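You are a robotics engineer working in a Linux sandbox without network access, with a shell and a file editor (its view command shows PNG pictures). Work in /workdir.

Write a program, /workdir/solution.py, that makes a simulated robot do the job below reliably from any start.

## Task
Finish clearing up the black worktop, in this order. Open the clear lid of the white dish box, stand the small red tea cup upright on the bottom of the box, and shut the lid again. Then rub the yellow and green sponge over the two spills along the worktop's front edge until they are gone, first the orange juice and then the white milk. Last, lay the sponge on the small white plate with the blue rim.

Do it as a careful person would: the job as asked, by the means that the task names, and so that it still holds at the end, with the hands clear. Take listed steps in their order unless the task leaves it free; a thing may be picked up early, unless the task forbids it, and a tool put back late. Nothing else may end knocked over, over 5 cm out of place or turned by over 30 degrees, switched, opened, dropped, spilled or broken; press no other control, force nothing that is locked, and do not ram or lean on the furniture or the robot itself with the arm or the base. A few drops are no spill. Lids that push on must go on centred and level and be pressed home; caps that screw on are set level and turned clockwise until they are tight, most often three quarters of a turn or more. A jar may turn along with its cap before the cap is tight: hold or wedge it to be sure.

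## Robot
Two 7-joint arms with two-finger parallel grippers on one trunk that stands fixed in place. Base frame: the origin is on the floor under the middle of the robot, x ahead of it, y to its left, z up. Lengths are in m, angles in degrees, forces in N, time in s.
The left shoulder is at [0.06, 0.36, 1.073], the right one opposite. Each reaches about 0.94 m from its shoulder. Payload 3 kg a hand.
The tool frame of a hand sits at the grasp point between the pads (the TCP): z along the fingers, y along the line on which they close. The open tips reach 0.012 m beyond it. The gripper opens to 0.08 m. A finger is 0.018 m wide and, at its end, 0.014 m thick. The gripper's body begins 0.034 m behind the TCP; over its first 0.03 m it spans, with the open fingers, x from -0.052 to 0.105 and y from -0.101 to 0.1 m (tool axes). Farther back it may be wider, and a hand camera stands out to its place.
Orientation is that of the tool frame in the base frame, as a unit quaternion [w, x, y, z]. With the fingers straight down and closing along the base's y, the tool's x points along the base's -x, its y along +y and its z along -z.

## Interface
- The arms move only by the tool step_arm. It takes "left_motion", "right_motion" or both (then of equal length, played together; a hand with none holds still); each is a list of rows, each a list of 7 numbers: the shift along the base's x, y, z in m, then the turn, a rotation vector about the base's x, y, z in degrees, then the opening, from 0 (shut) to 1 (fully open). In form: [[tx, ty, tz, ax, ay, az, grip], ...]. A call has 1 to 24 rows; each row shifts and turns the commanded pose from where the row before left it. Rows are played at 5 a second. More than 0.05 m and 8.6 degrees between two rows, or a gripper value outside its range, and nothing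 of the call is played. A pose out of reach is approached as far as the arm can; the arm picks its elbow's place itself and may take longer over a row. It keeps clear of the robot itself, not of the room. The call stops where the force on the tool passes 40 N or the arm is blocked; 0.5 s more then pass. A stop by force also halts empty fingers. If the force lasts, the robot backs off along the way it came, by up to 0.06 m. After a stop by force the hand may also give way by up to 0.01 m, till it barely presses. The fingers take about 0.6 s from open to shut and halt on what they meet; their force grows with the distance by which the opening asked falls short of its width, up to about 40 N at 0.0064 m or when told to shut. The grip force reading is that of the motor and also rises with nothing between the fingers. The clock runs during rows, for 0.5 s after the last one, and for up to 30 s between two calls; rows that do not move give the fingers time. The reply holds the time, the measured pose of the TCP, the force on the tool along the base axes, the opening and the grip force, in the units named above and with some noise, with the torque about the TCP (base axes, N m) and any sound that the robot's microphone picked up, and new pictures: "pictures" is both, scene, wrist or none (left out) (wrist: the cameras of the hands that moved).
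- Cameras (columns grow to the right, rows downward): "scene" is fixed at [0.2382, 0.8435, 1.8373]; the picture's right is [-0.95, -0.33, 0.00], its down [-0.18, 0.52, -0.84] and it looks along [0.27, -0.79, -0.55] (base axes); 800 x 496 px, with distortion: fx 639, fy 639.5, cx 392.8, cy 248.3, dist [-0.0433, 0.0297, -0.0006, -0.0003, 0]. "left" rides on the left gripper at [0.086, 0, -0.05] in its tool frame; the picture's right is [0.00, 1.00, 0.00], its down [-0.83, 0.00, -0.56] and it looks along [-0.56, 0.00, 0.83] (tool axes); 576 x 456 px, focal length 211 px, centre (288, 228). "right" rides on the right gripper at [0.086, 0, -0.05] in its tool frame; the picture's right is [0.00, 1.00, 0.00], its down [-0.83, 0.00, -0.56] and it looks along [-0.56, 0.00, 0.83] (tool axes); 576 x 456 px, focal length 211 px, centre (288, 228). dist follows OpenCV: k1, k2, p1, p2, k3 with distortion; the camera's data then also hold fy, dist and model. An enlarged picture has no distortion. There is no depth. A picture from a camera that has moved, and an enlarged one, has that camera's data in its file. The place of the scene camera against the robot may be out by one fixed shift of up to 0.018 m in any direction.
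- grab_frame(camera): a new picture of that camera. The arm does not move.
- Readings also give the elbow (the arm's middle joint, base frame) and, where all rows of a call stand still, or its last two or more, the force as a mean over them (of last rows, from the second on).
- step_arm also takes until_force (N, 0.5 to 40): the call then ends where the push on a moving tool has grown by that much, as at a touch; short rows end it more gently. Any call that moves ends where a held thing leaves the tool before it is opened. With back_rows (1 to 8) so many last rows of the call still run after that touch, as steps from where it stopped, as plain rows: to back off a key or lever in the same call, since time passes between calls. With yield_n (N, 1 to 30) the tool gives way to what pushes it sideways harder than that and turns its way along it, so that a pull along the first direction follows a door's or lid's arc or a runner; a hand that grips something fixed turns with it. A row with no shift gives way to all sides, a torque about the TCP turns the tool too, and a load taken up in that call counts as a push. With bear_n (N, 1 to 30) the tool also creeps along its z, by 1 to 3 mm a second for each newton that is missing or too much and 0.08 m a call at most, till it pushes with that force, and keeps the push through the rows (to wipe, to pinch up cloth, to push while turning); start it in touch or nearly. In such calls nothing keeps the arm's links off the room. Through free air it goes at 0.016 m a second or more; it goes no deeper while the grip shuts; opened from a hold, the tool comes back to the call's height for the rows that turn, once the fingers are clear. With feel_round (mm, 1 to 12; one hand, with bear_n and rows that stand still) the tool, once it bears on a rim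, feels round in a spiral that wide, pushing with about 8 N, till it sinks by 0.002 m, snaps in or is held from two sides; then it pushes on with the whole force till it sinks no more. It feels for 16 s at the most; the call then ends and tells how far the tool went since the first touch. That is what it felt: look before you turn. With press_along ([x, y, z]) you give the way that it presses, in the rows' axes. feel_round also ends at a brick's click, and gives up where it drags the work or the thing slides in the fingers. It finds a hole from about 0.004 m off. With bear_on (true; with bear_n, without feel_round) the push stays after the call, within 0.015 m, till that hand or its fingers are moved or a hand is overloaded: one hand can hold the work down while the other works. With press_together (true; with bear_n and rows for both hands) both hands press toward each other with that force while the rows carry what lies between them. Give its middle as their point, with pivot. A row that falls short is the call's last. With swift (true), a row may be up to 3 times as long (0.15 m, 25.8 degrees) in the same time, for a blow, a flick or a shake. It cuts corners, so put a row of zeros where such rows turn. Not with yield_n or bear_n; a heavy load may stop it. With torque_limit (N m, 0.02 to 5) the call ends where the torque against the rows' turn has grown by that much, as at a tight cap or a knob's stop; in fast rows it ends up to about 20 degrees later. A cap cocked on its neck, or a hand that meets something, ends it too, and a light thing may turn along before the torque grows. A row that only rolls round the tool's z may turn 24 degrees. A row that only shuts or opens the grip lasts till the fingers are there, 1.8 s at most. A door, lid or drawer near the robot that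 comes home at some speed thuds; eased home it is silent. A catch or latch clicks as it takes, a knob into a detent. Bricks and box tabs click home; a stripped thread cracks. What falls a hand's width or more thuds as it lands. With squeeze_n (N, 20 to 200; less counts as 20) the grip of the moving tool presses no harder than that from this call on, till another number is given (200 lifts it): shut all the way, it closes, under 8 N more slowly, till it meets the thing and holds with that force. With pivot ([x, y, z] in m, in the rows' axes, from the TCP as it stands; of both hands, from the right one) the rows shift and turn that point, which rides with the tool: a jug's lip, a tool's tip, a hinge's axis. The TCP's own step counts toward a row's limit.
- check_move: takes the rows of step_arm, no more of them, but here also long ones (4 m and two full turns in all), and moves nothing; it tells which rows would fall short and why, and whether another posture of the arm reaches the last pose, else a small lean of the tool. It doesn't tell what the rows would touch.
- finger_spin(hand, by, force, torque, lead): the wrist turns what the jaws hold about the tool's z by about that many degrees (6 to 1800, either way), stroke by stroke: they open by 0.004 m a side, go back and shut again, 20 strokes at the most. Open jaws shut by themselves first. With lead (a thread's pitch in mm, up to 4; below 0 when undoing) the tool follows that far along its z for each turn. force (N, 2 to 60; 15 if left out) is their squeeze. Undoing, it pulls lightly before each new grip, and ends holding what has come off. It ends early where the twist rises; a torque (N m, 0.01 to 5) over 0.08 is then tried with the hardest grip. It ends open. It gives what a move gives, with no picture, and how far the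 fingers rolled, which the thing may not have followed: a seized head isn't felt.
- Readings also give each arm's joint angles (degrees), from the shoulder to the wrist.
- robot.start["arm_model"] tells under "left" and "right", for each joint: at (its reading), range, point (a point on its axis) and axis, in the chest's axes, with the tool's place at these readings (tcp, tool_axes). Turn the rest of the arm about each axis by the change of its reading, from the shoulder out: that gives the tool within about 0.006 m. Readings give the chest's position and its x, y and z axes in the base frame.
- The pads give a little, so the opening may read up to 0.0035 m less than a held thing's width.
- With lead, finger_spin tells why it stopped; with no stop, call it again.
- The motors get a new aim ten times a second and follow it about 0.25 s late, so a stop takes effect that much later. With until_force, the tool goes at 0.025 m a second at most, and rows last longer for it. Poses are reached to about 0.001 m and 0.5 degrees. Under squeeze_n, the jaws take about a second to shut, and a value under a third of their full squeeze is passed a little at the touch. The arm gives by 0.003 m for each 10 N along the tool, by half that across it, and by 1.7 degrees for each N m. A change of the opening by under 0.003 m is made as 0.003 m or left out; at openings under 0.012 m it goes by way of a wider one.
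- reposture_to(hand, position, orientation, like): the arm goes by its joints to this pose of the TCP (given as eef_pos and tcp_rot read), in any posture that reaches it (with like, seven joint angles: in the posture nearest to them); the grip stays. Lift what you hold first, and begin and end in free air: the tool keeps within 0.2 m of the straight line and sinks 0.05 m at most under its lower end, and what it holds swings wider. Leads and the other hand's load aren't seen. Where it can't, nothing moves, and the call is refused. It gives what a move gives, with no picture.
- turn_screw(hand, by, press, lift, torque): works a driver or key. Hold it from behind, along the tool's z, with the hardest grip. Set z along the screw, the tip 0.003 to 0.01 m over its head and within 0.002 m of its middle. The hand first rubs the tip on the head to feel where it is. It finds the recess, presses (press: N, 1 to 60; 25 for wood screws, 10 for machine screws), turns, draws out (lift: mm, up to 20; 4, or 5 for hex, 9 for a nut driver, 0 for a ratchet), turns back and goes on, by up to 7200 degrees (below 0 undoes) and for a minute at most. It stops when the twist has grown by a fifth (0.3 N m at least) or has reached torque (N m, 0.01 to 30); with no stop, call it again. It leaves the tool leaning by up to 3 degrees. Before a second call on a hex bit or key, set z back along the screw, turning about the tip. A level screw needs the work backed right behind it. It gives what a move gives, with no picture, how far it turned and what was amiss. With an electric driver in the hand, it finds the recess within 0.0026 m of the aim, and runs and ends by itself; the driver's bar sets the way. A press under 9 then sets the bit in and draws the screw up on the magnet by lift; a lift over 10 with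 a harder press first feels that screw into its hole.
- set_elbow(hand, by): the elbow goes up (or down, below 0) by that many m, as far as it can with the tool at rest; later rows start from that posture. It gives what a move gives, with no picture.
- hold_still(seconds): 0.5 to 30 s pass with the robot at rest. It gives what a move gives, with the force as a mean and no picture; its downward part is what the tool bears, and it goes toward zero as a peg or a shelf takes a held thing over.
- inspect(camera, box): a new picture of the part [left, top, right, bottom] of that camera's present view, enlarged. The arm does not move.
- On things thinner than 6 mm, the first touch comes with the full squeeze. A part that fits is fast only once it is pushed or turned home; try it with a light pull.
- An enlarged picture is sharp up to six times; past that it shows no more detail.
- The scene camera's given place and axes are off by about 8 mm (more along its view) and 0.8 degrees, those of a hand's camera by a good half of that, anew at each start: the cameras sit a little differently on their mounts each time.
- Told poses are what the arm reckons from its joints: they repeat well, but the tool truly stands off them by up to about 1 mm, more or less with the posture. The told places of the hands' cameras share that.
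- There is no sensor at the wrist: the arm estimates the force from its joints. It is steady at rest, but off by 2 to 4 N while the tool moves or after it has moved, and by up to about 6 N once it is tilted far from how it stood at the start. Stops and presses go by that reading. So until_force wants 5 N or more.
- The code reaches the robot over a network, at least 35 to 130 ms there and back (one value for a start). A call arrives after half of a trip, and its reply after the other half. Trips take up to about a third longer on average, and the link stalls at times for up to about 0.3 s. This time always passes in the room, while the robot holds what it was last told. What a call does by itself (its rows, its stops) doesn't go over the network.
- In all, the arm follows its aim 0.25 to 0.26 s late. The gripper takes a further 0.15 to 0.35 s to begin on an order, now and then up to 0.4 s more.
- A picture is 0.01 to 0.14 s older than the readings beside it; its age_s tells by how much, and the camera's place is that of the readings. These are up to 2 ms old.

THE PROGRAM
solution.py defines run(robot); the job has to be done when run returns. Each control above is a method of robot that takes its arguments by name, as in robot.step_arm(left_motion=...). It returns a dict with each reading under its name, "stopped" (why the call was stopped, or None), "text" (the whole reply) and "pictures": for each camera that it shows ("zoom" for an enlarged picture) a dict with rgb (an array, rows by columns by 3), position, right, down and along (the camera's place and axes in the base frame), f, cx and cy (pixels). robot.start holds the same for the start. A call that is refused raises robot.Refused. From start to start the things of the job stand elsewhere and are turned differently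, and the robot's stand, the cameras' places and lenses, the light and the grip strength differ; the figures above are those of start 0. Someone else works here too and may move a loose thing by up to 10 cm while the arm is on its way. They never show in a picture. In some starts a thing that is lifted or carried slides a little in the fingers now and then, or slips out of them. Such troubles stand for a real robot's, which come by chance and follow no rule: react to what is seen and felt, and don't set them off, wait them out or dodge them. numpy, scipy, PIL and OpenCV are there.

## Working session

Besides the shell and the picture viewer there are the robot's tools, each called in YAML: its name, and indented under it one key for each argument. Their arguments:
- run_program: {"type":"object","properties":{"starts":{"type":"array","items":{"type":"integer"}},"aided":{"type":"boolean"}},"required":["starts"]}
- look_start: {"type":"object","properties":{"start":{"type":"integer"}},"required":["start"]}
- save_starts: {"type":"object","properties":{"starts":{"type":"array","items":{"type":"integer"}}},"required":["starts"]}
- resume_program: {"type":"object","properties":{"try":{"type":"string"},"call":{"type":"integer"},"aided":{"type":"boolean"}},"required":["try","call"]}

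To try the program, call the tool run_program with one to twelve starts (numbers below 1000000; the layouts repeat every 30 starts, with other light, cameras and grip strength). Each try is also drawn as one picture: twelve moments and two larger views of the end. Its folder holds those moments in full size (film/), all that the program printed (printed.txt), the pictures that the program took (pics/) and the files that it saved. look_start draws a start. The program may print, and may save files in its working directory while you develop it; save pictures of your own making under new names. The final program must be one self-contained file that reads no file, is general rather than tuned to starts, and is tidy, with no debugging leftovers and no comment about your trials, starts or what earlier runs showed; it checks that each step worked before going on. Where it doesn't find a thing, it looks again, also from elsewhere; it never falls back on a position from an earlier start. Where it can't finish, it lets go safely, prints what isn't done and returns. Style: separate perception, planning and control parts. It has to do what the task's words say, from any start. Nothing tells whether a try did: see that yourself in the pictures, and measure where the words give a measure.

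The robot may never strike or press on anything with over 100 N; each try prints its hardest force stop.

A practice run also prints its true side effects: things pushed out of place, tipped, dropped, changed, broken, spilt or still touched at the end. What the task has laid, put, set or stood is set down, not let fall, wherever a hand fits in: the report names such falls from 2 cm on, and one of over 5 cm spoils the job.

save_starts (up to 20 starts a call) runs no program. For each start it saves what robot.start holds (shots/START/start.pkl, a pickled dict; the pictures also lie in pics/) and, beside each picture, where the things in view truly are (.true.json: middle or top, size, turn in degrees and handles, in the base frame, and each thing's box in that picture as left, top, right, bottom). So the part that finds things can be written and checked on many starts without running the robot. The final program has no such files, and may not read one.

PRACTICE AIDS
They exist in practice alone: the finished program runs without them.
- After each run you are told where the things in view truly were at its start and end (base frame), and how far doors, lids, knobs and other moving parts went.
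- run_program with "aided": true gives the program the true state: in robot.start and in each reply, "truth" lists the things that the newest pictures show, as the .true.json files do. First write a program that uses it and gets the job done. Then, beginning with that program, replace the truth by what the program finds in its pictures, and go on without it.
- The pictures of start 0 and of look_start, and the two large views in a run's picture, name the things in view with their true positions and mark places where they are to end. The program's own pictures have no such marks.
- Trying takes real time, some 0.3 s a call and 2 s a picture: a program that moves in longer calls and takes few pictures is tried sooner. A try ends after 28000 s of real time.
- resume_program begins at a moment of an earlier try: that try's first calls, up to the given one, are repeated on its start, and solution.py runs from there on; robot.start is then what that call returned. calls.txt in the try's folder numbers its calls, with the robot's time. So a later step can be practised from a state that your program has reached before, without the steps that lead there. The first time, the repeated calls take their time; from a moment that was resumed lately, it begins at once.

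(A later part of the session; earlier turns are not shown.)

```bash
cd /workdir; cat src/30_control.py; sed -n 1,300p src/40_job.py
```

```text
# ======================================================================================
# Control
# ======================================================================================

MAX_ROWS = 24


def play(rows, **options):
    """Play the rows of one arm, or equally many of each. Gives the reason why it stopped early, or None."""
    lead = next(iter(rows))
    for first in range(0, len(rows[lead]), MAX_ROWS):
        motions = {f"{arm.name}_motion": rows[arm][first:first + MAX_ROWS] for arm in rows}
        try:
            stopped = lead.note(lead.robot.step_arm(**motions, **options))
        except lead.robot.Refused as refusal:
            stopped = str(refusal)
        if stopped:
            for arm in rows:
                arm.aim = arm.pose
            return stopped
    return None


class Arm:
    """One arm: its readings, its camera, and the moves that it makes."""

    def __init__(self, robot, name, readings):
        self.robot, self.name, self.readings = robot, name, readings
        self.chain = Chain(robot.start["arm_model"][name], np.array(robot.start["chest position"]))
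        self.camera = Camera(robot.start["pictures"][name], self.width)
        self.grip = self.width / MAX_OPENING
        self.aim = self.pose
        self.holds, self.grip_pitch = None, 0.0
        self.rest = self.joints
        self.rng = np.random.default_rng(0)

    def _read(self, key):
        return np.array(self.readings[f"{self.name}_{key}"], float)

    @property
    def pose(self):
        return self._read("eef_pos"), Rotation.from_quat(np.roll(self._read("tcp_rot"), -1)).as_matrix()

    @property
    def joints(self):
        return self._read("joint angles")

    @property
    def force(self):
        return self._read("force")

    @property
    def width(self):
        return min(float(self._read("gripper_width")), MAX_OPENING)

    @property
    def squeeze(self):
        return float(self._read("gripper_force"))

    @property
    def load(self):
        return {"cup": cup_load, "sponge": sponge_load}[self.holds](self.grip_pitch) if self.holds else NO_LOAD

    def spheres(self, posture):
        centres, radii = self.chain.body(posture)
        return centres[0], radii

    def view(self):
        picture = self.robot.grab_frame(camera=self.name)["pictures"][self.name]
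        return self.camera.view(picture, self.width, sponge_shape(self.grip_pitch) if self.holds == "sponge" else ())

    def grips(self):
        """Whether there is something between the fingers."""
        return self.width > self.grip * MAX_OPENING + 0.0005 and self.squeeze > 3 and self.width > 0.02

    def wait(self, seconds):
        self.note(self.robot.hold_still(seconds=seconds))

    def note(self, reply):
        self.readings.update(reply)
        if reply["stopped"]:
            self.aim = self.pose
        return reply["stopped"]

    def rows(self, poses, step):
        """The rows that lead the commanded pose through tool poses on straight lines."""
        rows = []
        for place, axes in poses:
            shift, twist = place - self.aim[0], turn_between(self.aim[1], axes)
            count = int(np.ceil(max(np.linalg.norm(shift) / step, np.linalg.norm(twist) / min(8.0, 400 * step))))
            if count:
                rows += [[*map(float, shift / count), *map(float, twist / count), self.grip]] * count
            self.aim = place, axes
        return rows

    def move(self, poses, step=0.035, **options):
        """Go through tool poses. Gives the reason why it stopped early, or None."""
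        return play({self: self.rows(poses, step)}, **options)

    def go(self, poses, step=0.035):
        """A move that has to arrive."""
        stopped = self.move(poses, step)
        if stopped or np.linalg.norm(self.pose[0] - poses[-1][0]) > 0.008:
            self.aim = self.pose
            raise Failure(f"the {self.name} hand did not arrive: {stopped or 'it fell short'}")

    def feel_way(self, pose):
        """A slow move that ends if the hand meets anything."""
        stopped = self.move([pose], 0.005, until_force=10)
        if stopped:
            raise Failure(f"the {self.name} hand met something: {stopped}")

    def touch_down(self, pose, spare=0.025):
        """Lower the hand to a pose, or a little past it, until it bears on something. Gives the height gained on it."""
        self.go([raised(pose, spare)], 0.02)
        self.move([raised(pose, -0.015)], 0.004, until_force=5)
        return self.pose[0][2] - pose[0][2]

    def set_fingers(self, width, **options):
        if width == MAX_OPENING and self.grip == 1:
            return
        self.grip = float(np.clip(width / MAX_OPENING, 0, 1))
        rows = [[0.0] * 6 + [self.grip]] * 2
        if play({self: rows}, **options):  # a soft thing that gives way ends the call before the fingers have settled
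            play({self: rows * 3})

    def take_posture(self, goal, space):
        """Go by the joints to a posture, round whatever is in the way. Where the robot refuses, by another route."""
        for attempt in range(4):
            route = joint_route(self.chain, space, self.joints, goal, self.rng, direct=not attempt)
            with contextlib.suppress(self.robot.Refused):
                for via in route or ():
                    start = self.joints
                    count = int(np.ceil(np.abs(via - start).max() / 50 + 1e-6))
                    for t in np.arange(1, count + 1) / count:
                        self._reposture(start + (via - start) * t)
                if route:
                    return
        self.chain.barred.append(goal)
        raise Failure(f"the {self.name} arm found no free way")

    def _reposture(self, posture):
        place, axes = self.chain.pose(posture)
        stopped = self.note(self.robot.reposture_to(
            hand=self.name, position=place.tolist(), like=posture.tolist(),
            orientation=np.roll(Rotation.from_matrix(axes).as_quat(), 1).tolist()))
        self.aim = place, axes
        if stopped:
            self.aim = self.pose
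            raise Failure(f"the {self.name} arm was stopped: {stopped}")



class Mover:
    """Brings the hands to where a step begins, and out of trouble. One arm works while the other one rests."""

    def __init__(self, arms, world):
        self.arms, self.world = arms, world
        for arm in arms:
            room = Space(world, self.other(arm).spheres(RESTS[0])).clearance(arm.chain, RESTS)
            arm.rest = RESTS[room.clip(max=0.06).argmax()]

    def other(self, arm):
        return self.arms[self.arms[0] is arm]

    def space(self, arm, opening=None, touch=(), **changes):
        other = self.other(arm)
        return Space(replace(self.world, **changes), other.spheres(other.rest),
                     arm.width if opening is None else opening, touch, arm.load)

    def travel(self, arm, posture):
        other = self.other(arm)
        arm.take_posture(posture, Space(self.world, other.spheres(other.joints), arm.width, load=arm.load))

    def park(self, arm):
        if np.abs(arm.joints - arm.rest).max() > 5:
            self.travel(arm, arm.rest)

    def begin(self, arm, options, spaces, what, least=0.0):
        """Choose among the ways to do a step, and bring the hand to the first pose of the chosen one."""
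        self.park(self.other(arm))
        free = self.space(arm)
        best = best_options(arm.chain, options, spaces, arm.joints, least=least)
        if arm.holds:  # a load stays low and level if the arm can carry it there without a change of posture
            routed = [replace(o, poses=route + o.poses, cost=o.cost + 0.1 * i)
                      for o in sorted(options, key=lambda o: o.cost)[:60]
                      for i, route in enumerate(carry_routes(arm.aim, o.poses[0], self.world.room))]
            level = best_options(arm.chain, routed, [free] * 3 + spaces, arm.joints, reposture=False, least=least)
            if level and (not best or level[0].cost < best[0].cost + 3):
                arm.go(level[0].poses[:4])
                arm.aim = arm.pose
                return replace(level[0], poses=level[0].poses[3:])
        if not best:
            raise NoWay(f"the {arm.name} arm has no way to {what}")
        return self.enter(arm, best[0])

    def enter(self, arm, option):
        self.travel(arm, option.posture)
        arm.go(option.poses[:1])
        arm.aim = arm.pose
        return option

    def look(self, arm, target, distance, avoid=()):
        """A view of a place, taken from none of the camera places in `avoid`."""
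        space = self.space(arm)
        options = look_options(target, self.world.room.yaw, distance, space, 26.0 if arm.holds else 8.0, avoid)
        self.begin(arm, options, [space], "look", 0.005)
        return arm.view()

    def retreat(self, arm):
        """Draw a hand out of a tight place by the straight way that has most room."""
        space = self.space(arm)

        def room(poses):
            return space.hand_room(*map(np.array, zip(*poses)))

        arm.aim = arm.pose
        if room([arm.pose])[0] < 0.015:
            way = max(retreat_options(arm.pose, self.world.room), key=lambda poses: room(poses).clip(max=0.03).sum())
            arm.move(way[-1:], 0.005, until_force=20)


# ======================================================================================
# The job
# ======================================================================================

def first_sight(robot, arms):
    """The kitchen as the hands' cameras show it from where they start, or from a little elsewhere."""
    views = [arm.camera.view(robot.start["pictures"][arm.name], arm.width) for arm in arms]
    for shift in (-0.08 * X, -0.05 * Z, None):
        room = find_room(views)
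        box = room and find_box(views, room)
        if box:
            world = World(room, box, find_lid(views, box) or 0.0, plate=find_plate(views, room))
            for name, find in (("cup", find_cup), ("sponge", find_sponge)):
                seen = [sighting for view in views if (sighting := find(view, world))]
                setattr(world, name, min(seen, key=lambda s: s.error).place if seen else None)
            return world
        if shift is not None:
            for arm in arms:
                arm.move(shifted([arm.aim], shift))
            views = [arm.view() for arm in arms]
    raise Failure("the worktop and the dish box were not found")


class Job:
    def __init__(self, robot):
        readings = dict(robot.start)
        self.arms = [Arm(robot, name, readings) for name in HANDS]
        self.world = first_sight(robot, self.arms)
        self.mover = Mover(self.arms, self.world)
        front = self.world.box.origin - RIM_HALF[0] * self.world.room.axes[:, 0]
        self.arm = self.main_arm = min(self.arms, key=lambda arm: np.linalg.norm(arm.chain.shoulder - front))
        self.failures = 0     # of the step at hand
        self.box_home = None  # where the box belongs while it stands elsewhere
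        self.cup_stance = None

    # ---- trying again

    def persist(self, step, tries=6):
        """Do a step; where it goes wrong, get the hands clear and begin it anew, if need be with the other arm."""
        self.change_arm(self.main_arm)
        for self.failures in range(tries):
            try:
                return step()
            except Failure as failure:
                self.recover()
                if self.failures == tries - 1:
                    raise
                print(f"Trying again, as {failure}.")
                if isinstance(failure, NoWay):
                    if self.failures > 1:
                        with contextlib.suppress(Failure):
                            self.set_aside()
                    self.change_arm(self.mover.other(self.arm))

    def change_arm(self, arm):
        if not self.arm.holds:
            self.arm = arm

    def recover(self):
        for arm in self.arms:
            if arm.holds:
                arm.wait(1.5)
                if not arm.grips():
                    setattr(self.world, arm.holds, Frame(*arm.pose[0][:2]))
                    arm.holds = None
            self.mover.retreat(arm)

    def check_hold(self):
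        if not self.arm.grips():
            raise Failure(f"the {self.arm.holds} is not in the hand")

    # ---- looking

    def survey(self):
        """See where the box is and, unless it stands askew and may hide the tab, how far its lid is open."""
        arm, world, eyes = self.arm, self.world, []
        if not arm.holds:
            arm.set_fingers(MAX_OPENING)
        for _ in range(3):
            self.mover.begin(arm, survey_options(world.box, world.room.yaw, eyes), [self.mover.space(arm)],
                             "see the box", 0.005)
            view = arm.view()
            eyes.append(view.place)
            world.room = refine_room([view], world.room)
            for locate in (lambda: refine_box([view], world.box), lambda: find_box([view], world.room)):
                box = locate()
                askew = box and abs(wrap(box.yaw - world.room.yaw, 180)) > 15
                lid = world.lid if askew else box and find_lid([view], box)
                if lid is not None:
                    world.box, world.lid = box, min(lid, LID_OPEN) * (lid > LID_SHUT)
                    return view
        raise Failure("the box and its lid were not made out")

    def seek(self, what, find, near=None, distance=0.24, eyes=None):
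        """Look for a thing where it was last seen, then all over the worktop. `eyes` gathers the places looked from."""
        world, eyes = self.world, [] if eyes is None else eyes
        places = [(near.origin, distance), (near.origin, 0.36)] if near else []
        places += [(world.room.to_base([x, y, 0]), 0.36) for x, y in ((0.07, 0.3), (0.3, 0.55), (0.1, 0.7), (0.1, 0.0))]
        for place, distance in places + [(world.box.origin, 0.36)]:
            try:
                view = self.mover.look(self.arm, at_height(place, TOP + 0.02), distance, eyes)
            except NoWay:
                continue
            eyes.append(view.place)
            world.room = refine_room([view], world.room, BOARD_EDGE)
            found = find(view)
            if found is not None:
                return found
        raise Failure(f"the {what} was not found")

    def confirm(self, arm, name, tolerance):
        """Look at the cup or the sponge again from close by. Gives its shift; more than a little ends the step."""
        world, view = self.world, arm.view()
        was = getattr(world, name)
        seen = find_cup(view, world, self.cup_stance) if name == "cup" else find_sponge(view, world)
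        if not seen:
            raise Failure(f"the {name} is no longer where it was")
        turned = wrap(seen.place.yaw - was.yaw, 180) if name == "sponge" else 0.0
        now = Frame(seen.place.x, seen.place.y, was.yaw + turned)
        setattr(world, name, now)
        if now.distance(was) + 0.001 * abs(turned) > tolerance:
            raise Failure(f"the {name} has moved")
        return now.origin - was.origin

    # ---- the lid

    def sight_tab(self):
        """From close before the tab, see more exactly where it is. Low down it is white before white, and less plain."""
        world, view = self.world, self.arm.view()
        if world.lid > 2 * LID_AJAR:
            box, lid, share = scan_tab(view, world.box, world.lid)
        elif world.lid:
            box, lid, share = fit_tab([view], world.box, world.lid, 0.001, (8, 4, 2))
        else:
            box, lid, share = refine_box([view], world.box), 0.0, 1.0
        if box and share > 0.4 and box.distance(world.box) < 0.02:
            world.box, world.lid = box, max(lid, 0.0)
        elif self.failures < 2:
            raise Failure("the lid's tab is not where it was")

    def swing_lid(self, end):
        """Lift the lid by its tab, or press it down by its tab, with the shut fingertips."""
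        arm, world, mover = self.arm, self.world, self.mover
        arm.set_fingers(0.0)
        angles = [world.lid] + [angle for angle, _, _ in lid_stages(world.lid, end)] + [end]
        spaces = [mover.space(arm, touch=("lid", "rim"), lid=angle) for angle in angles]
        style = mover.begin(arm, lid_options(world.box, world.lid, end), spaces, "swing the lid", -0.003).note
        self.sight_tab()
        poses = lid_poses(world.box, world.lid, end, style)
        try:
            arm.go(poses[:2], 0.02)
            arm.go(poses[2:-3], 0.012)
            if end:
                arm.go(poses[-3:-2], 0.005)
            else:
                arm.go([raised(poses[-3], 0.009)], 0.005)
                arm.move(poses[-3:-2], 0.0015, until_force=6)
            arm.go(poses[-2:-1], 0.02)
        finally:
            hand = world.box.to_local(arm.pose[0]) - HINGE
            world.lid = float(np.clip(np.degrees(np.arctan2(hand[2], -hand[0])), *sorted((world.lid, end))))
            arm.move([withdrawn(arm.aim, 0.06)], 0.02)
        world.lid = end

    def open_lid(self):
        self.survey()
        if self.world.lid < LID_WIDE:
            self.bring_box()
            self.swing_lid(LID_OPEN)
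            self.survey()
        if self.world.lid < LID_WIDE:
            raise Failure("the lid did not stay open")

    def shut_lid(self):
        """Bring the lid down till it is ajar, and then press it shut."""
        world = self.world
        world.bowl = None
        self.survey()
        if world.lid > 2 * LID_AJAR:
            self.swing_lid(LID_AJAR)
        self.swing_lid(0.0)
        self.survey()
        if world.lid > LID_SHUT + 0.5 * self.failures:
            raise Failure("the lid did not shut")

    # ---- the box

    def plan_stroke(self, goal):
        """Where the next stroke is to take the box, and an option for each hand to do it."""
        world, mover = self.world, self.mover
        for end in stroke_ends(world.box, goal, world.work_place):
            options, choices = rim_options([world.box.toward(end, part) for part in (0, 1 / 3, 2 / 3, 1)]), []
            for arm in self.arms:
                before, along, after = (mover.space(arm, RIM_OPENING, ("box", "rim", "lid"), box=box)
                                        for box in (world.box, None, end))
                choices.append(best_options(arm.chain, options, [before] * 2 + [along] * 3 + [after], arm.joints, count=120))
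            pair = best_pair([arm.chain for arm in self.arms], choices)
            if pair:
                return end, dict(zip(self.arms, pair))
        raise NoWay("the hands have no way to move the box")

    def slide_box(self, end, options):
        """Pinch the rim with both hands, slide the box smoothly to a place, and let go."""
        world = self.world
        boxes = [world.box.toward(end, part) for part in (1 - np.cos(np.linspace(0, np.pi, MAX_ROWS + 1))) / 2]
        for arm in sorted(options, key=lambda arm: arm is not self.arm):
            arm.set_fingers(RIM_OPENING)
            self.mover.enter(arm, options[arm])
        ways = {arm: rim_poses(option.note, boxes) for arm, option in options.items()}
        try:
            for arm, way in ways.items():
                arm.go(way[:1], 0.008)
                arm.set_fingers(0.0, squeeze_n=20)
                if not 0.6 < arm.width / RIM_BAR < 1.5:
                    raise Failure("the fingers missed the box's rim")
            stopped = play({arm: arm.rows(way[1:], 0.05) for arm, way in ways.items()}, until_force=25)
            world.box = boxes[np.argmin([np.linalg.norm(place - self.arm.pose[0]) for place, _ in ways[self.arm]])]
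            if stopped:
                raise Failure(f"the box did not follow: {stopped}")
        finally:
            for arm in ways:
                arm.set_fingers(RIM_OPENING)
            for arm in ways:
                arm.move([withdrawn(arm.aim, 0.04)], 0.02)

    def move_box(self, goal):
        """Take the box to a place stroke by stroke, and see after each one where it is."""
        world = self.world
        for _ in range(14):
```

```bash
cd /workdir; sed -n 300,570p src/40_job.py
```

```text
        for _ in range(14):
            if world.box.distance(goal) < 0.012 and abs(wrap(world.box.yaw - goal.yaw)) < 4:
                return
            self.slide_box(*self.plan_stroke(goal))
            self.survey()
        raise Failure("the box did not get to its place")

    def bring_box(self):
        """If the lid cannot be opened where the box stands, move it; if it has to be turned, first the cup out of its way."""
        world, reach = self.world, BOX_SWEEP + CUP_RADIUS + 0.02
        if box_is_handy(world):
            return
        self.box_home = self.box_home or world.box
        if abs(wrap(world.box.yaw - world.room.yaw)) > SLIGHT_TURN:
            if not self.arm.holds:
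                self.see_cup()
                if world.cup.distance(world.work_place) < reach:
                    self.see_spills()
                    self.take_cup()
            self.set_aside(reach + 0.01)
        self.move_box(world.work_place)

    def return_box(self):
        if self.box_home:
            home, place = self.box_home, self.world.work_place
            self.survey()
            self.move_box(home.moved(unit(place.origin - home.origin) * 0.008))  # just short of what stands behind it

    # ---- taking and putting down

    def take(self, name, option, tolerance):
        """From over the cup or the sponge, bring the open fingers round it, grip it and lift it."""
        arm, watch = self.arm, name == "sponge" or self.cup_stance == "upright"
        poses = shifted(option.poses, self.confirm(arm, name, tolerance))
        try:
            arm.go(poses[1:2], 0.02)
            if watch:
                self.confirm(arm, name, 0.012)
            arm.feel_way(poses[2])
            if watch and name == "cup":  # by now the sponge would fill the picture
                self.confirm(arm, name, 0.012)
            arm.set_fingers(0.0 if name == "cup" else SPONGE_SQUEEZED, squeeze_n=20)
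            if not arm.grips():
                arm.set_fingers(MAX_OPENING)
                raise Failure(f"the fingers missed the {name}")
            arm.holds, arm.grip_pitch = name, option.note
            setattr(self.world, name, None)
        finally:
            arm.move(poses[3:], 0.02)

    def put_down(self, poses, opening=MAX_OPENING):
        """Lower what the hand holds along poses until it rests, let it go, and go back the same way."""
        arm, down = self.arm, poses[-1]
        arm.go(poses[:-1], 0.02)
        self.check_hold()
        height = arm.touch_down(down)
        if not -0.012 < height < 0.02:
            arm.go(poses[-2::-1], 0.02)
            raise Failure(f"the {arm.holds} did not come to rest")
        if arm.holds == "sponge":  # it is let spring back first
            arm.go([raised(down, height + 0.003)], 0.005)
        arm.set_fingers(opening)
        setattr(self.world, arm.holds, Frame(*down[0][:2], bearing(down[1][:, 0])))
        arm.holds = None
        arm.go(poses[-2::-1], 0.025)

    def set_aside(self, reach=0.0):
        """Put down on the worktop whatever is in the hand, further than `reach` from the box's work place."""
        arm = self.arm
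        if arm.holds:
            height = CUP_GRIP if arm.holds == "cup" else SPONGE_GRIP
            options = set_aside_options(self.world, height, arm.grip_pitch, reach)
            spaces = [self.mover.space(arm, MAX_OPENING, ("worktop",))] * 2
            self.put_down(self.mover.begin(arm, options, spaces, f"put the {arm.holds} down").poses)

    def let_go(self):
        self.set_aside()
        for arm in self.arms:
            self.mover.park(arm)

    # ---- the cup

    def see_cup(self):
        """Find the cup and see how it stands. Unless it is plainly upright, that is checked from elsewhere."""
        world, sightings, eyes = self.world, [], []
        for distance in (0.24, 0.19, 0.27):
            sightings.append(self.seek("tea cup", lambda view: find_cup(view, world), world.cup, distance, eyes))
            seen = min(sightings, key=lambda sighting: sighting.error)
            world.cup, self.cup_stance = seen.place, seen.stance
            if seen.error < 0.0007 and (seen.stance == "upright" or len(sightings) > 1):
                return
        if seen.error > 0.0018:
            raise Failure("it was not made out how the cup stands")

    def take_cup(self):
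        arm, world, mover = self.arm, self.world, self.mover
        fallen = self.cup_stance != "upright"
        options = fallen_cup_options(world, self.cup_stance) if fallen else cup_pick_options(world)
        spaces = [mover.space(arm, touch=("cup", "worktop"))] * 3 + [mover.space(arm, 0.055, ("worktop",), cup=None)] * 2
        self.take("cup", mover.begin(arm, options, spaces, "take the cup"), 0.01)

    def stow_cup(self):
        """Stand the cup in the box. If it has fallen over or is held awkwardly, it is first stood on the worktop."""
        world, mover = self.world, self.mover
        if not world.bowl:
            world.bowl = find_bowl(mover.look(self.arm, world.box.to_base([-0.02, 0, BOX_FLOOR]), 0.36), world.box)
        for _ in range(7):
            arm = self.arm
            if not arm.holds:
                arm.set_fingers(MAX_OPENING)
                self.see_cup()
                if (self.cup_stance == "upright" and world.in_box(world.cup.origin)
                        and world.cup.distance(world.bowl) > BOWL_RADIUS / 2):
                    return
                self.take_cup()
            self.check_hold()
            options = cup_place_options(world.box, world.bowl, arm.grip_pitch) if self.cup_stance == "upright" else []
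            spaces = [mover.space(arm, MAX_OPENING, ("worktop",))] * 2
            try:
                self.put_down(mover.begin(arm, options, spaces, "put the cup down").poses)
            except NoWay:
                self.set_aside()
                self.change_arm(self.main_arm)
        raise Failure("the cup does not stand in the box")

    # ---- the sponge

    def slide_sponge(self, pitch):
        """Slide the sponge under two fingertips to where the hand has room to take it."""
        world, mover = self.world, self.mover
        bare = mover.space(self.arm, MAX_OPENING, ("worktop",), sponge=None)
        wet = np.concatenate([np.zeros((0, 3)), *world.spills.values()])
        goals = handy_goals(self.arm.chain, world.sponge, slide_goals(world.sponge, world.room, bare, wet), pitch,
                            bare, self.arm.joints)
        choices = []
        for arm in self.arms:
            facing = bearing(world.sponge.origin - arm.chain.shoulder)
            options = [replace(o, cost=o.cost + cost + (arm is not self.arm))
                       for goal, cost in goals for o in slide_options(world.sponge, goal, facing)]
            spaces = ([mover.space(arm, DRAG_OPENING, ("sponge", "worktop"))] * 3
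                      + [mover.space(arm, DRAG_OPENING, ("worktop",), sponge=None)] * 3)
            choices += [(arm, o) for o in best_options(arm.chain, options, spaces, arm.joints, count=1)]
        if not choices:
            raise NoWay("no hand can bring the sponge within reach")
        arm, option = min(choices, key=lambda choice: choice[1].cost)
        arm.set_fingers(DRAG_OPENING)
        mover.park(mover.other(arm))
        mover.enter(arm, option)
        first = shifted(option.poses[:3], self.confirm(arm, "sponge", 0.02))
        arm.go(first[1:2], 0.02)
        arm.go(first[2:], 0.006)
        arm.go(option.poses[3:5], 0.015)
        world.sponge = option.note
        arm.go(option.poses[5:], 0.02)
        self.confirm(arm, "sponge", 0.1)
        arm.set_fingers(MAX_OPENING)

    def take_sponge(self):
        arm, world, mover = self.arm, self.world, self.mover
        arm.set_fingers(MAX_OPENING)
        world.sponge = self.seek("sponge", lambda view: find_sponge(view, world), world.sponge, 0.28).place
        pitch = wiping_pitch(arm.chain, world.spills.values())
        for slides in range(4):
            floor = world.floor(world.sponge.origin)
            options = sponge_pick_options(world.sponge, pitch, floor)
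            spaces = [mover.space(arm, MAX_OPENING, ("sponge", "worktop", "plate")[:2 + (floor == PLATE_FLOOR)])] * 5
            if slides == 3 or best_options(arm.chain, options, spaces, arm.joints,
                                           least=0.0 if slides > 1 else 0.004 * (1 + self.failures)):
                break
            self.slide_sponge(pitch)
        self.take("sponge", mover.begin(arm, options, spaces, "take the sponge"), 0.014)

    def hold_sponge(self):
        if not self.arm.holds:
            self.take_sponge()
        self.check_hold()

    def see_spills(self):
        world = self.world
        view = self.survey()
        world.plate = find_plate([view], world.room) or world.plate
        for name in SPILLS:
            spill = find_spill(view, world, name)
            if spill is None:
                spill = self.seek(name, lambda other: find_spill(other, world, name))
            world.spills[name] = spill

    def spill_left(self, name):
        """Points of a spill that are still wet, as seen from two places."""
        arm, world, views = self.arm, self.world, []
        for _ in range(2):
            views.append(self.mover.look(arm, world.spills[name].mean(0), 0.22, [view.place for view in views]))
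            plate = find_plate(views[-1:], world.room)
            if plate and (not world.plate or plate.distance(world.plate) > 0.008):
                world.plate = plate
        return find_rest(views, world, name)

    def rub(self, name, wet):
        arm, world = self.arm, self.world
        space = self.mover.space(arm, touch=("worktop",))
        options = wipe_options(wet, world.room, space, arm.grip_pitch)
        poses = self.mover.begin(arm, options, [space] * 16, f"wipe up the {name}").poses
        height = arm.touch_down(poses[1])
        self.check_hold()
        arm.go([raised(pose, height) for pose in poses[2:-1]], 0.02)
        arm.go(poses[-1:], 0.02)
        arm.wait(DRYING_TIME)

    def wipe(self, name):
        """Rub until a spill is gone. A drop or two that the sponge cannot get at is given up in the end."""
        self.hold_sponge()
        for rubs in range(5):
            wet = self.spill_left(name)
            if len(wet) * STRIP_STEP ** 2 < (A_DROP if rubs < 3 and self.failures < 2 else FEW_DROPS):
                return
            if rubs < 4:
                self.rub(name, wet)
        raise Failure(f"some of the {name} is left")

    def sponge_on_plate(self):
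        world = self.world
        world.plate = self.seek("plate", lambda view: find_plate([view], world.room), world.plate, 0.28)
        seen = find_sponge(self.arm.view(), world)
        world.sponge = seen.place if seen else world.sponge
        return bool(seen) and seen.place.distance(world.plate) < 0.03

    def lay_sponge(self):
        arm, world, mover = self.arm, self.world, self.mover
        if not arm.holds and self.sponge_on_plate():
            return
        self.hold_sponge()
        world.plate = self.seek("plate", lambda view: find_plate([view], world.room), world.plate, 0.22)
        spaces = [mover.space(arm, 0.075, ("plate", "worktop"))] * 3
        options = sponge_place_options(world.plate, world.room.yaw, arm.grip_pitch)
        poses = mover.begin(arm, options, spaces, "lay the sponge down").poses
        plate = find_plate([arm.view()], world.room) or world.plate
        if plate.distance(world.plate) > 0.01:
            world.plate = plate
            raise Failure("the plate has moved")
        self.put_down(poses, 0.075)
        if not self.sponge_on_plate():
            raise Failure("the sponge does not lie on the plate")

    def steps(self):
        return [("open the lid", self.open_lid), ("stand the cup in the box", self.stow_cup),
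                ("shut the lid", self.shut_lid), ("leave the box in its place", self.return_box),
                ("find the spills", self.see_spills),
                *[(f"wipe up the {name}", lambda name=name: self.wipe(name)) for name in SPILLS],
                ("lay the sponge on the plate", self.lay_sponge)]


def run(robot):
    try:
        job = Job(robot)
    except Failure as failure:
        print(f"Nothing is done, as {failure}.")
        return
    left = job.steps()
    try:
        while left:
            job.persist(left[0][1])
            left.pop(0)
        print("The worktop is cleared.")
    except Failure as failure:
        print(f"Not done, as {failure}: {'; '.join(what for what, _ in left)}.")
    with contextlib.suppress(Failure):
        job.persist(job.let_go)
```

```bash
cd /workdir; cat src/10_perception.py src/12_finders.py
```

```text
# ======================================================================================
# Perception: the hands' cameras, and fitting shapes to their pictures
# ======================================================================================

CAMERA_AXES = turn(Y, -CAMERA_LEAN) @ np.array([Y, -X, Z]).T  # right, down and along, in the tool frame


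def sample(image, pixels):
    return ndimage.map_coordinates(image, [pixels[..., 1], pixels[..., 0]], order=1, mode="nearest")


class View:
    """A picture with the place of its camera. `clear` marks the pixels that the hand does not hide."""

    def __init__(self, picture, place, axes, gains=1.0):
        self.rgb = picture["rgb"].astype(np.float32) * np.float32(gains)
        self.grey = cv2.GaussianBlur(self.rgb.mean(2), (0, 0), 0.6)
        self.place, self.axes = place, axes
        self.focal, self.centre = picture["f"], np.array([picture["cx"], picture["cy"]]) - 0.5
        self.clear = np.ones(self.grey.shape, np.uint8)
        self.clear[[0, 1, -2, -1]] = self.clear[:, [0, 1, -2, -1]] = 0

    def project(self, points):
        local = (np.asarray(points) - self.place) @ self.axes
        return self.centre + self.focal * local[..., :2] / local[..., 2:].clip(1e-3)

    def ground(self, pixels, z):
        """Where the rays through pixels meet a level plane."""
        flat = (np.asarray(pixels) - self.centre) / self.focal
        rays = np.concatenate([flat, np.ones_like(flat[..., :1])], -1) @ self.axes.T
        return self.place + rays * (z - self.place[2]) / rays[..., 2:].clip(max=-1e-3)

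    def shows(self, pixels):
        return sample(self.clear, pixels) > 0

    def brightness(self, points):
        """Grey value at points of the room; NaN where they are hidden."""
        columns, rows = np.moveaxis(self.project(points).round().clip(0, np.array(self.grey.shape[::-1]) - 1), -1, 0).astype(int)
        return np.where(self.clear[rows, columns], self.grey[rows, columns], np.nan)

    def cover(self, bodies, margin=0):
        """Mask of the pixels that convex bodies cover, each given by its corners."""
        mask = np.zeros_like(self.clear)
        for corners in bodies:
            pixels = self.project(corners).clip(-3000, 3000)
            cv2.fillConvexPoly(mask, cv2.convexHull(pixels.round().astype(np.int32)), 1)
        return cv2.dilate(mask, np.ones((2 * margin + 1, 2 * margin + 1), np.uint8)) > 0


def corners_of(*spans):
    return np.array(list(itertools.product(*spans)), float)


def edge(start, end, bright, count):
    """Samples (point, direction, way to the brighter side) along a straight edge."""
    start, end = np.asarray(start, float), np.asarray(end, float)
    return np.array([(point, unit(end - start), bright) for point in np.linspace(start, end, count)])


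def placed(edges, axes, origin):
    out = edges @ axes.T
    out[:, 0] += origin
    return out


def across(view, edges):
    """Pixels of edge samples, and unit normals in the picture that point to their brighter side."""
    points, along, bright = np.moveaxis(edges, -2, 0)
    pixels = view.project(points)
    normals = (view.project(points + 1e-3 * along) - pixels)[..., ::-1] * [1, -1]
    normals *= np.sign(((view.project(points + 1e-3 * bright) - pixels) * normals).sum(-1, keepdims=True))
    return pixels, normals / (np.linalg.norm(normals, axis=-1, keepdims=True) + 1e-9)


def contrast(view, edges, reach):
    """For each edge sample, how much brighter its bright side is (-1 to 1); 0 where it is hidden."""
    pixels, normals = across(view, edges)
    bright, dark = sample(view.grey, pixels + reach * normals), sample(view.grey, pixels - reach * normals)
    return (bright - dark) / (bright + dark + 30) * view.shows(pixels)


def fit_edges(views, model, guess, spread, reaches=(6, 3, 2)):
    """Move a model's edges onto the edges in pictures.

    model(values, view) gives the edge samples; `spread` is how far the values may be from the guess.
    Gives the values, and the share of the samples in sight that found their edge.
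    """
    values, share = np.array(guess, float), 0.0
    for reach in reaches:
        steps, rows, gaps, seen = np.arange(-reach - 1, reach + 1.01, 0.25), [], [], 0
        for view in views:
            edges = model(values, view)
            pixels, normals = across(view, edges)
            line = pixels[:, None] + steps[:, None] * normals[:, None]
            profile = sample(view.grey, line)
            rise = (profile[:, 8:] - profile[:, :-8]) / np.sqrt((profile[:, 8:] + profile[:, :-8] + 30) * 250)
            best = (rise * (1 - 0.4 * (steps[4:-4] / reach) ** 2)).argmax(1)
            visible = view.shows(line).all(1)
            found = visible & (rise[np.arange(len(best)), best] > 0.03)
            moved = [view.project(model(values + delta, view)[:, 0]) for delta in np.diag(spread) / 100]
            rows.append(np.stack([((m - pixels) * normals).sum(1) * 100 for m in moved], 1)[found])
            gaps.append(steps[4:-4][best][found])
            seen += visible.sum()
        rows, gaps = np.concatenate(rows), np.concatenate(gaps)
        change = np.zeros(len(values))
        for scale in np.geomspace(reach, 0.6, 5):
            weighted = rows.T / (1 + ((gaps - rows @ change) / scale) ** 2)
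            change = np.linalg.solve(weighted @ rows + np.eye(len(values)), weighted @ gaps + (guess - values) / spread)
        values = values + change * spread
        share = (np.abs(gaps - rows @ change) < 1.2).sum() / max(seen, 20)
    return values, share


class Camera:
    """A hand's camera. How it truly sits on its mount is measured on the fingers that it sees."""

    def __init__(self, picture, opening):
        edges = []
        for side in (-1, 1):  # where the dark pad meets the white finger: along its front, and across its back end
            front, back = side * (opening / 2 + 0.009), side * (opening / 2 + 0.0077)
            edges += [edge((0.0088, front, -0.004), (0.0088, front, 0.0095), side * Y, 14),
                      edge((0.007, back, -0.0062), (-0.006, back, -0.0062), side * Y, 14)]
        edges = np.concatenate(edges)
        view = View(picture, CAMERA_PLACE, CAMERA_AXES)

        def model(values, _):
            twist = Rotation.from_rotvec(np.radians(values[3:])).as_matrix().T
            return placed(edges, twist, CAMERA_PLACE - twist @ (CAMERA_PLACE + values[:3]))

        shifts = corners_of(*[np.arange(-0.012, 0.0121, 0.001)] * 3)
        tried = edges - shifts[:, None, None] * np.array([1, 0, 0])[:, None]
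        shift = shifts[np.minimum(contrast(view, tried, 2.0), 0.35).sum(1).argmax()]
        values, self.share = fit_edges([view], model, [*shift, 0, 0, 0], np.array([0.004] * 3 + [0.4] * 3), (3, 2, 2))
        self.shift, self.twist = values[:3], Rotation.from_rotvec(np.radians(values[3:])).as_matrix()
        pixels, normals = across(view, model(values, view))
        white = np.median([sample(view.rgb[..., c], pixels + 4 * normals) for c in range(3)], 1)
        self.gains = white.mean() / white

    def view(self, picture, opening, load=()):
        """The view that a picture gives. `load` holds the corners of a held thing in the tool frame."""
        tool = np.array([picture["right"], picture["down"], picture["along"]]).T @ CAMERA_AXES.T
        tcp = picture["position"] - tool @ CAMERA_PLACE
        view = View(picture, picture["position"] + tool @ self.shift, tool @ self.twist @ CAMERA_AXES, self.gains)
        view.tcp, view.tool = tcp, tool
        tip = corners_of((-0.009, 0.009), (-0.001, 0.014), (-0.009, 0.012))
        shank = np.concatenate([corners_of((-0.01, 0.01), (0.005, 0.017), [-0.009]),
                                corners_of((-0.011, 0.011), (0.0, 0.028), [-0.036])])
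        hand = [(part + opening / 2 * Y) * [1, side, 1] for part in (tip, shank) for side in (-1, 1)]
        hand.append(corners_of((0.0, 0.022), (-0.1, 0.1), (-0.045, -0.034)))
        view.clear[view.cover([tcp + part @ tool.T for part in hand + [load] if len(part)], 3)] = 0
        return view


# ======================================================================================
# Perception: finding the things
# ======================================================================================

BASE = Frame(0.0, 0.0)
ROOM_EDGES = np.concatenate([edge((0, 0.04, TOP), (0, 0.75, TOP), -X, 20),
                             edge((-0.25, -0.004, TOP - 0.03), (-0.03, -0.004, TOP - 0.03), Y, 10)])
BOARD_EDGE = edge((0.2, 0.615, TOP + 0.01), (0.5, 0.615, TOP + 0.01), Y, 14)


def circle(radius, z, count=32):
    """Edge samples round a level disc that is brighter than the ground."""
    out = np.array([turn(Z, angle)[:, 0] for angle in np.arange(count) * 360 / count])
    return np.stack([radius * out + z * Z, np.cross(Z, out), -out], 1)


def outline(view, points, count):
    """Edge samples, evenly spread, round a bright convex body as a camera sees it."""
    pixels = view.project(points).astype(np.float32)
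    ring = cv2.convexHull(pixels, returnPoints=False)[:, 0]
    ring = np.append(ring, ring[0])
    way = np.append(0, np.linalg.norm(np.diff(pixels[ring], axis=0), axis=1).cumsum())
    side, part = np.divmod(np.interp((np.arange(count) + 0.5) * way[-1] / count, way, np.arange(len(ring))), 1)
    start, end = points[ring[side.astype(int)]], points[ring[side.astype(int) + 1]]
    places = start + part[:, None] * (end - start)
    return np.stack([places, unit(end - start), unit(points.mean(0) - places)], 1)


def rounded_block(middle, half, radius):
    """Points on a block with rounded edges."""
    directions = unit(corners_of(*[(1e-3, 0.4, 1)] * 3))
    return np.concatenate([middle + sign * (half - radius + radius * directions) for sign in corners_of(*[(-1, 1)] * 3)])


def search(views, edges, frame, xs, ys, yaws, reach, score=lambda c: c.clip(-0.3, 0.3)):
    """Try an outline all over a grid in a frame. Gives the place where it stands out most, and how much."""
    shifts = frame.to_base(corners_of(xs, ys, [0.0]))
    scores = np.zeros((len(yaws), len(shifts)))
    for (i, yaw), view in itertools.product(enumerate(yaws), views):
        points, _, way = np.moveaxis(edges @ turn(Z, frame.yaw + yaw).T, 1, 0)
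        bright, dark = (view.brightness(shifts[:, None] + points + side * reach * way) for side in (1, -1))
        scores[i] += score(np.nan_to_num((bright - dark) / (bright + dark + 30))).mean(1) / len(views)
    i, j = np.unravel_index(scores.argmax(), scores.shape)
    return Frame(*shifts[j, :2], frame.yaw + yaws[i]), scores[i, j]


def fit_frame(views, edges, guess, spread, reaches=(6, 3, 2)):
    """Fit the place of a rigid outline; edges(view) gives its samples in its own frame."""
    samples = {view: edges(view) for view in views}
    values, share = fit_edges(views, lambda v, view: placed(samples[view], turn(Z, v[2]), v * [1, 1, 0]),
                              [guess.x, guess.y, guess.yaw], np.array(spread), reaches)
    return Frame(*map(float, values)), share


def find_room(views):
    """The room frame, from the dark worktop's front edge and its inner corner."""
    room, _ = search(views, ROOM_EDGES, BASE, np.arange(0.1, 1.0, 0.025), np.arange(-1.0, 0.5, 0.025),
                     np.arange(-70, 71, 3.5), 0.025)
    room, share = fit_frame(views, lambda _: ROOM_EDGES, room, (0.03, 0.03, 3), (10, 5, 2))
    return refine_room(views, room) if share > 0.4 else None


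def refine_room(views, room, edges=np.concatenate([ROOM_EDGES, BOARD_EDGE])):
    return fit_frame(views, lambda _: edges, room, (0.004, 0.004, 0.2), (7, 4, 2))[0]


def box_edges(eye=None):
    """Edges of the box's foot and rim; for an eye in the box's frame, only those that stand against the ground."""
    edges = []
    for axis, sign in itertools.product((0, 1), (-1, 1)):
        out, along = sign * np.eye(3)[axis], np.eye(3)[1 - axis]
        foot, rim = BOX_FOOT[axis] * out + TOP * Z, RIM_HALF[axis] * out + RIM_Z * Z
        past_rim = None if eye is None else (eye - foot) @ out - (rim - foot) @ out * (eye[2] - TOP) / (RIM_Z - RIM_BAR - TOP)
        if eye is None or past_rim > 0.03:
            reach = (BOX_FOOT[1 - axis] - 0.035) * along
            edges.append(edge(foot - reach, foot + reach, -out, 16))
        if eye is None or past_rim < -0.03 and eye[2] > RIM_Z + 0.06:
            reach = (RIM_HALF[1 - axis] - 0.015) * along
            edges.append(edge(rim - reach, rim + reach, -out, 16))
    return np.concatenate(edges)


def refine_box(views, box, reaches=(6, 3, 2)):
    """The box's place, fitted anew from where it was; None if it is not there."""
    fitted, share = fit_frame(views, lambda view: box_edges(box.to_local(view.place)), box, (0.01, 0.01, 1), reaches)
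    return fitted if share > 0.4 else None


TAB_POINTS = rounded_block(TAB_MIDDLE, TAB_HALF, 0.003)


def tab_score(views, box, angle, shifts=np.zeros(3)):
    """How well the white tab stands out, on its sides and its ends, with the lid at an angle (-1 to 1).

    There is one score for each shift of the tab from its place.
    """
    scores = np.zeros(shifts.shape[:-1])
    for view in views:
        edges = outline(view, box.to_base(on_lid(TAB_POINTS, angle)), 60)
        sides = np.abs(edges[:, 1] @ box.axes[:, 1]) > 0.7
        if 0 < sides.mean() < 1:
            marks = (contrast(view, edges + shifts[..., None, None, :] * X[:, None], 2.5) / 0.08).clip(-1, 1)
            scores += np.minimum(marks[..., sides].mean(-1), marks[..., ~sides].mean(-1)) / len(views)
    return scores


def scan_tab(view, box, angle):
    """From close before the tab of the raised lid: the box's place, the lid's angle and how well they fit."""
    angles = angle + np.arange(-6, 6.1, 0.4)
    shifts = corners_of(np.arange(-0.007, 0.0071, 0.001), np.arange(-0.014, 0.0141, 0.001), [0.0])
    shifts = shifts @ (box.axes @ turn(Y, angle)).T
    scores = np.array([tab_score([view], box, tried, shifts) for tried in angles])
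    i, j = np.nonzero(scores > scores.max() - 0.03)
    sideways = box.axes[:, 1] * np.median(shifts[j] @ box.axes[:, 1])
    return box.moved(sideways), float(np.median(angles[i])), scores.max()


def fit_tab(views, box, angle, play, reaches):
    """The box's place and the lid's angle that fit the tab best, and the share of its outline that was found."""
    samples = {view: outline(view, box.to_base(on_lid(TAB_POINTS, angle)), 60) for view in views}
    hinge = box.to_base(HINGE)

    def model(values, view):
        swing = turn(box.axes[:, 1], values[2] - angle)
        return placed(samples[view], swing, hinge - swing @ hinge + values * [1, 1, 0])

    values, share = fit_edges(views, model, [0, 0, angle], np.array([play, play, 2.0]), reaches)
    return box.moved(values[:2]), float(values[2]), share


def find_lid(views, box):
    """The angle of the lid, from its tab; None if the tab is not seen."""
    angles = np.arange(0.0, 83.0)
    scores = np.array([tab_score(views, box, angle) for angle in angles])
    if scores.max() < 0.62:
        return None
    angle = np.median(angles[(scores > scores.max() - 0.05) & (np.abs(angles - angles[scores.argmax()]) < 6)])
    return max(fit_tab(views, box, angle, 1e-5, (3, 2))[1], 0.0)


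def find_box(views, room):
    """The box, with the side on which the lid has its tab."""
    box, _ = search(views, box_edges()[::2], room, np.arange(0.1, 0.5, 0.02), np.arange(-0.1, 0.9, 0.02),
                    np.arange(-90, 90, 5), 0.012, lambda c: c.clip(0, 0.3))
    box = refine_box(views, box, (8, 4, 2))
    return box and max((box, box.moved((0, 0), 180)),
                       key=lambda box: max(tab_score(views, box, angle) for angle in np.arange(0, 83, 2)))


def find_bowl(view, box):
    """The bowl in the box: white on white, so either side of its rim may be the brighter."""
    return search([view], circle(BOWL_RADIUS, BOWL_TOP, 48), box, np.arange(-0.055, 0.056, 0.003),
                  np.arange(-0.125, 0.126, 0.003), [0], 0.004, lambda c: np.abs(c).clip(0, 0.05))[0]


def find_plate(views, room):
    rim = circle(PLATE_RADIUS, PLATE_TOP)
    plate, _ = search(views, rim, room, np.arange(0.03, 0.55, 0.008), np.arange(-0.1, 0.85, 0.008), [0], 0.007)
    plate, share = fit_frame(views, lambda _: rim, plate, (0.01, 0.01, 1e-3), (8, 4, 2))

    def blueness(radius):
        points = plate.to_base(circle(radius, PLATE_TOP - 0.002)[:, 0])
        return np.mean([sample(view.rgb[..., 2] - view.rgb[..., 0], view.project(points)) for view in views])

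    return plate if share > 0.35 and blueness(PLATE_RADIUS - 0.009) > blueness(PLATE_RADIUS - 0.03) + 1 else None


COLOURS = {"red": (2, 13, 0.25), "orange": (26, 8, 0.35), "yellow": (50, 9, 0.4), "green": (125, 35, 0.2)}
DIRECTIONS = circle(1, 0, 36)[:, 0, :2]


def coloured(rgb, name):
    """How strongly each pixel has a colour, which is given by its hue, its spread and its least saturation."""
    hue, saturation, value = np.moveaxis(cv2.cvtColor(cv2.GaussianBlur(rgb, (0, 0), 0.7), cv2.COLOR_RGB2HSV), 2, 0)
    middle, spread, least = COLOURS[name]
    return saturation * value * ((np.abs(wrap(hue - middle)) < spread) & (saturation > least) & (saturation * value > 8))


def main_patch(mask, weights=None):
    """The largest connected part of a mask, or the one with most weight."""
    labels, _ = ndimage.label(mask)
    sizes = np.bincount(labels[mask], None if weights is None else weights[mask], minlength=2)
    return labels == 1 + sizes[1:].argmax()


def patches(view, *names):
    """Masks of the patches that hold the first colour and may hold the others, without their faint reflections."""
    strengths = [coloured(view.rgb, name) * view.clear for name in names]
    labels, _ = ndimage.label(ndimage.binary_closing(sum(strengths) > 0, iterations=2))
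    sizes = np.bincount(labels[strengths[0] > 0], minlength=1)
    for label in 1 + np.flatnonzero(sizes[1:] > 20):
        parts = [strength * (labels == label) for strength in strengths]
        near = ndimage.distance_transform_edt(parts[0] == 0) < 1.5 * np.sqrt(sizes[label])
        firm = near & (sum(part > 0.35 * np.percentile(part[part > 0], 85) for part in parts if part.any()) > 0)
        yield main_patch(ndimage.binary_closing(firm, iterations=2) | firm, parts[0])


def silhouette_gaps(view, mask):
    """A function that tells, in each direction, by how many pixels a patch misses a body's least or most outline."""
    pixels = np.argwhere(mask & ~ndimage.binary_erosion(mask))[:, ::-1]
    reach = pixels @ DIRECTIONS.T
    uncut = view.shows(pixels[reach.argmax(0)] + 3 * DIRECTIONS)

    def gaps(*bodies):
        least, most = ((view.project(points) @ DIRECTIONS.T).max(0) - reach.max(0) + 0.4 for points in bodies)
        return (least.clip(min=0) * uncut + most.clip(max=0)) / max(uncut.mean(), 0.1)

    return gaps


@dataclass
class Stance:
    """How a thing may stand on a floor at height 0. Its coloured patch covers `least` and lies within `most`."""
    name: str
    least: np.ndarray
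    most: np.ndarray
    headings: tuple = (0,)  # from which to begin a fit


@dataclass
class Sighting:
    place: Frame
    stance: str
    error: float  # mean distance between the outline that is seen and the one that is expected


def fit_body(view, mask, stances, floor):
    """Where and how a thing stands, from its patch."""
    gaps, sightings = silhouette_gaps(view, mask), []
    guess = view.ground(np.argwhere(mask).mean(0)[::-1], floor + 0.015)
    for stance in stances:
        bodies = stance.least + floor * Z, stance.most + floor * Z
        for heading in stance.headings:
            fit = optimize.least_squares(lambda v: gaps(*map(Frame(*v).to_base, bodies)), [*guess[:2], heading],
                                         loss="soft_l1", x_scale=(0.001, 0.001, 1), max_nfev=25, diff_step=1e-5)
            scale = max((at_height(fit.x, floor + 0.015) - view.place) @ view.axes[:, 2], 0.05) / view.focal
            sightings.append(Sighting(Frame(*map(float, fit.x)), stance.name, np.abs(fit.fun).mean() * scale))
    return min(sightings, key=lambda sighting: sighting.error)


def cup_points(stance, less=0.0):
    """The cup's foot and then its mouth, each as a ring of points. A lying cup has its mouth toward x."""
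    rings = np.concatenate([circle(CUP_FOOT - less, less)[:, 0], circle(CUP_RADIUS - less, CUP_HEIGHT)[:, 0]])
    if stance == "lying":
        return (rings - CUP_FOOT * X) @ turn(Y, CUP_TILT).T - 0.02 * X
    return rings if stance == "upright" else rings * [1, 1, -1] + CUP_HEIGHT * Z


def cup_stance(name):
    """Not all of the cup shows red: its foot is grey, and from above its glossy outside mirrors the ground."""
    most, (foot, mouth) = cup_points(name), np.split(cup_points(name, 0.001 if name == "upright" else 0.003), 2)
    if name == "upright":  # it is also seen from low down, where the worktop mirrors it
        return Stance(name, mouth, np.concatenate([most, most * [1, 1, -1]]))
    least = np.concatenate([mouth, foot[foot[:, 2] > foot[:, 2].mean() - 0.002]])
    return Stance(name, least, most, tuple(range(0, 360, 45 if name == "lying" else 360)))


CUP_STANCES = [cup_stance(name) for name in ("upright", "upside down", "lying")]
SPONGE_POINTS = rounded_block((SPONGE_HALF[2] + 0.001) * Z, SPONGE_HALF + 0.0015, 0.003)
SPONGE_STANCES = [Stance("flat", SPONGE_POINTS, SPONGE_POINTS, (0, 45, 90, 135))]


def find_thing(view, world, colours, stances):
    """The best sighting of a coloured thing on the worktop or in the box; None if there is none."""
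    sightings = []
    for mask in patches(view, *colours):
        middle = np.argwhere(mask).mean(0)[::-1]
        spot = view.ground(middle, TOP + 0.02)
        x, y, _ = world.room.to_local(spot)
        if -0.03 < x < WALL_X and -0.3 < y < 0.9:
            sightings.append(fit_body(view, mask, stances, world.floor(spot)))
    return min((s for s in sightings if s.error < 0.008), key=lambda s: s.error, default=None)


def find_cup(view, world, stance=None):
    return find_thing(view, world, ["red"], [known for known in CUP_STANCES if stance in (None, known.name)])


def find_sponge(view, world):
    return (find_thing(view, world, ["green", "yellow"], SPONGE_STANCES)
            or find_thing(view, world, ["yellow", "green"], SPONGE_STANCES))


SPILLS = ("orange juice", "white milk")
STRIP_STEP = 0.002
STRIP = np.stack(np.meshgrid(np.arange(0.008, 0.2, STRIP_STEP), np.arange(-0.1, 0.61, STRIP_STEP), [TOP],
                             indexing="ij"), -1)[:, :, 0]


def wet_strip(view, world):
    """The worktop's front strip from above: where it is bare, and where each kind of spill wets it."""
    bodies = [world.box.to_base(np.concatenate([corners_of(*np.outer(half + 0.004, (-1, 1)), [z]) for half, z in
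                                                ((BOX_FOOT, TOP), (RIM_HALF, RIM_Z - RIM_BAR), (RIM_HALF, RIM_Z))]))]
    for thing, points in ((world.plate, np.concatenate([circle(PLATE_RADIUS + 0.003, z)[:, 0] for z in (0.015, 0.022)])),
                          (world.sponge, SPONGE_POINTS), (world.cup, cup_points("upright"))):
        if thing:
            bodies.append(thing.to_base(points + TOP * Z))
    points = world.room.to_base(STRIP)
    pixels = view.project(points)
    bare = sample(((view.clear > 0) & ~view.cover(bodies, 2)).astype(np.float32), pixels) > 0.99
    front, _ = fit_frame([view], lambda _: ROOM_EDGES[:20], world.room, (0.005, 1e-4, 0.5), (10, 4))
    bare &= front.to_local(points)[..., 0] > 0.006
    rgb = np.stack([sample(view.rgb[..., c], pixels) for c in range(3)], -1)
    ground = np.median(rgb[bare]) if bare.any() else 0.0
    pale = (rgb.min(2) > 2 * ground + 25) & (rgb.min(2) > 0.75 * rgb.max(2))
    orange = coloured(rgb, "orange") > 0.4 * ground + 14
    return bare, dict(zip(SPILLS, (orange & bare, pale & bare)))


def find_spill(view, world, name):
    """Points on the worktop that a spill covers."""
    wet = ndimage.binary_opening(wet_strip(view, world)[1][name], iterations=2)
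    return world.room.to_base(STRIP[ndimage.binary_dilation(main_patch(wet))]) if wet.sum() > 50 else None


def find_rest(views, world, name):
    """What is left on and round a spill's place. A lamp's glare is not in the same place in two views; a spill is."""
    spill = world.room.to_local(world.spills[name])
    near = ((STRIP > spill.min(0) - 0.035) & (STRIP < spill.max(0) + 0.035)).all(2)
    strips = [wet_strip(view, world) for view in views]
    wet = near & np.any([wet[name] for _, wet in strips], 0)
    for bare, seen in strips:
        wet &= ndimage.binary_dilation(seen[name], iterations=2) | ~bare
    return world.room.to_base(STRIP[wet])
```

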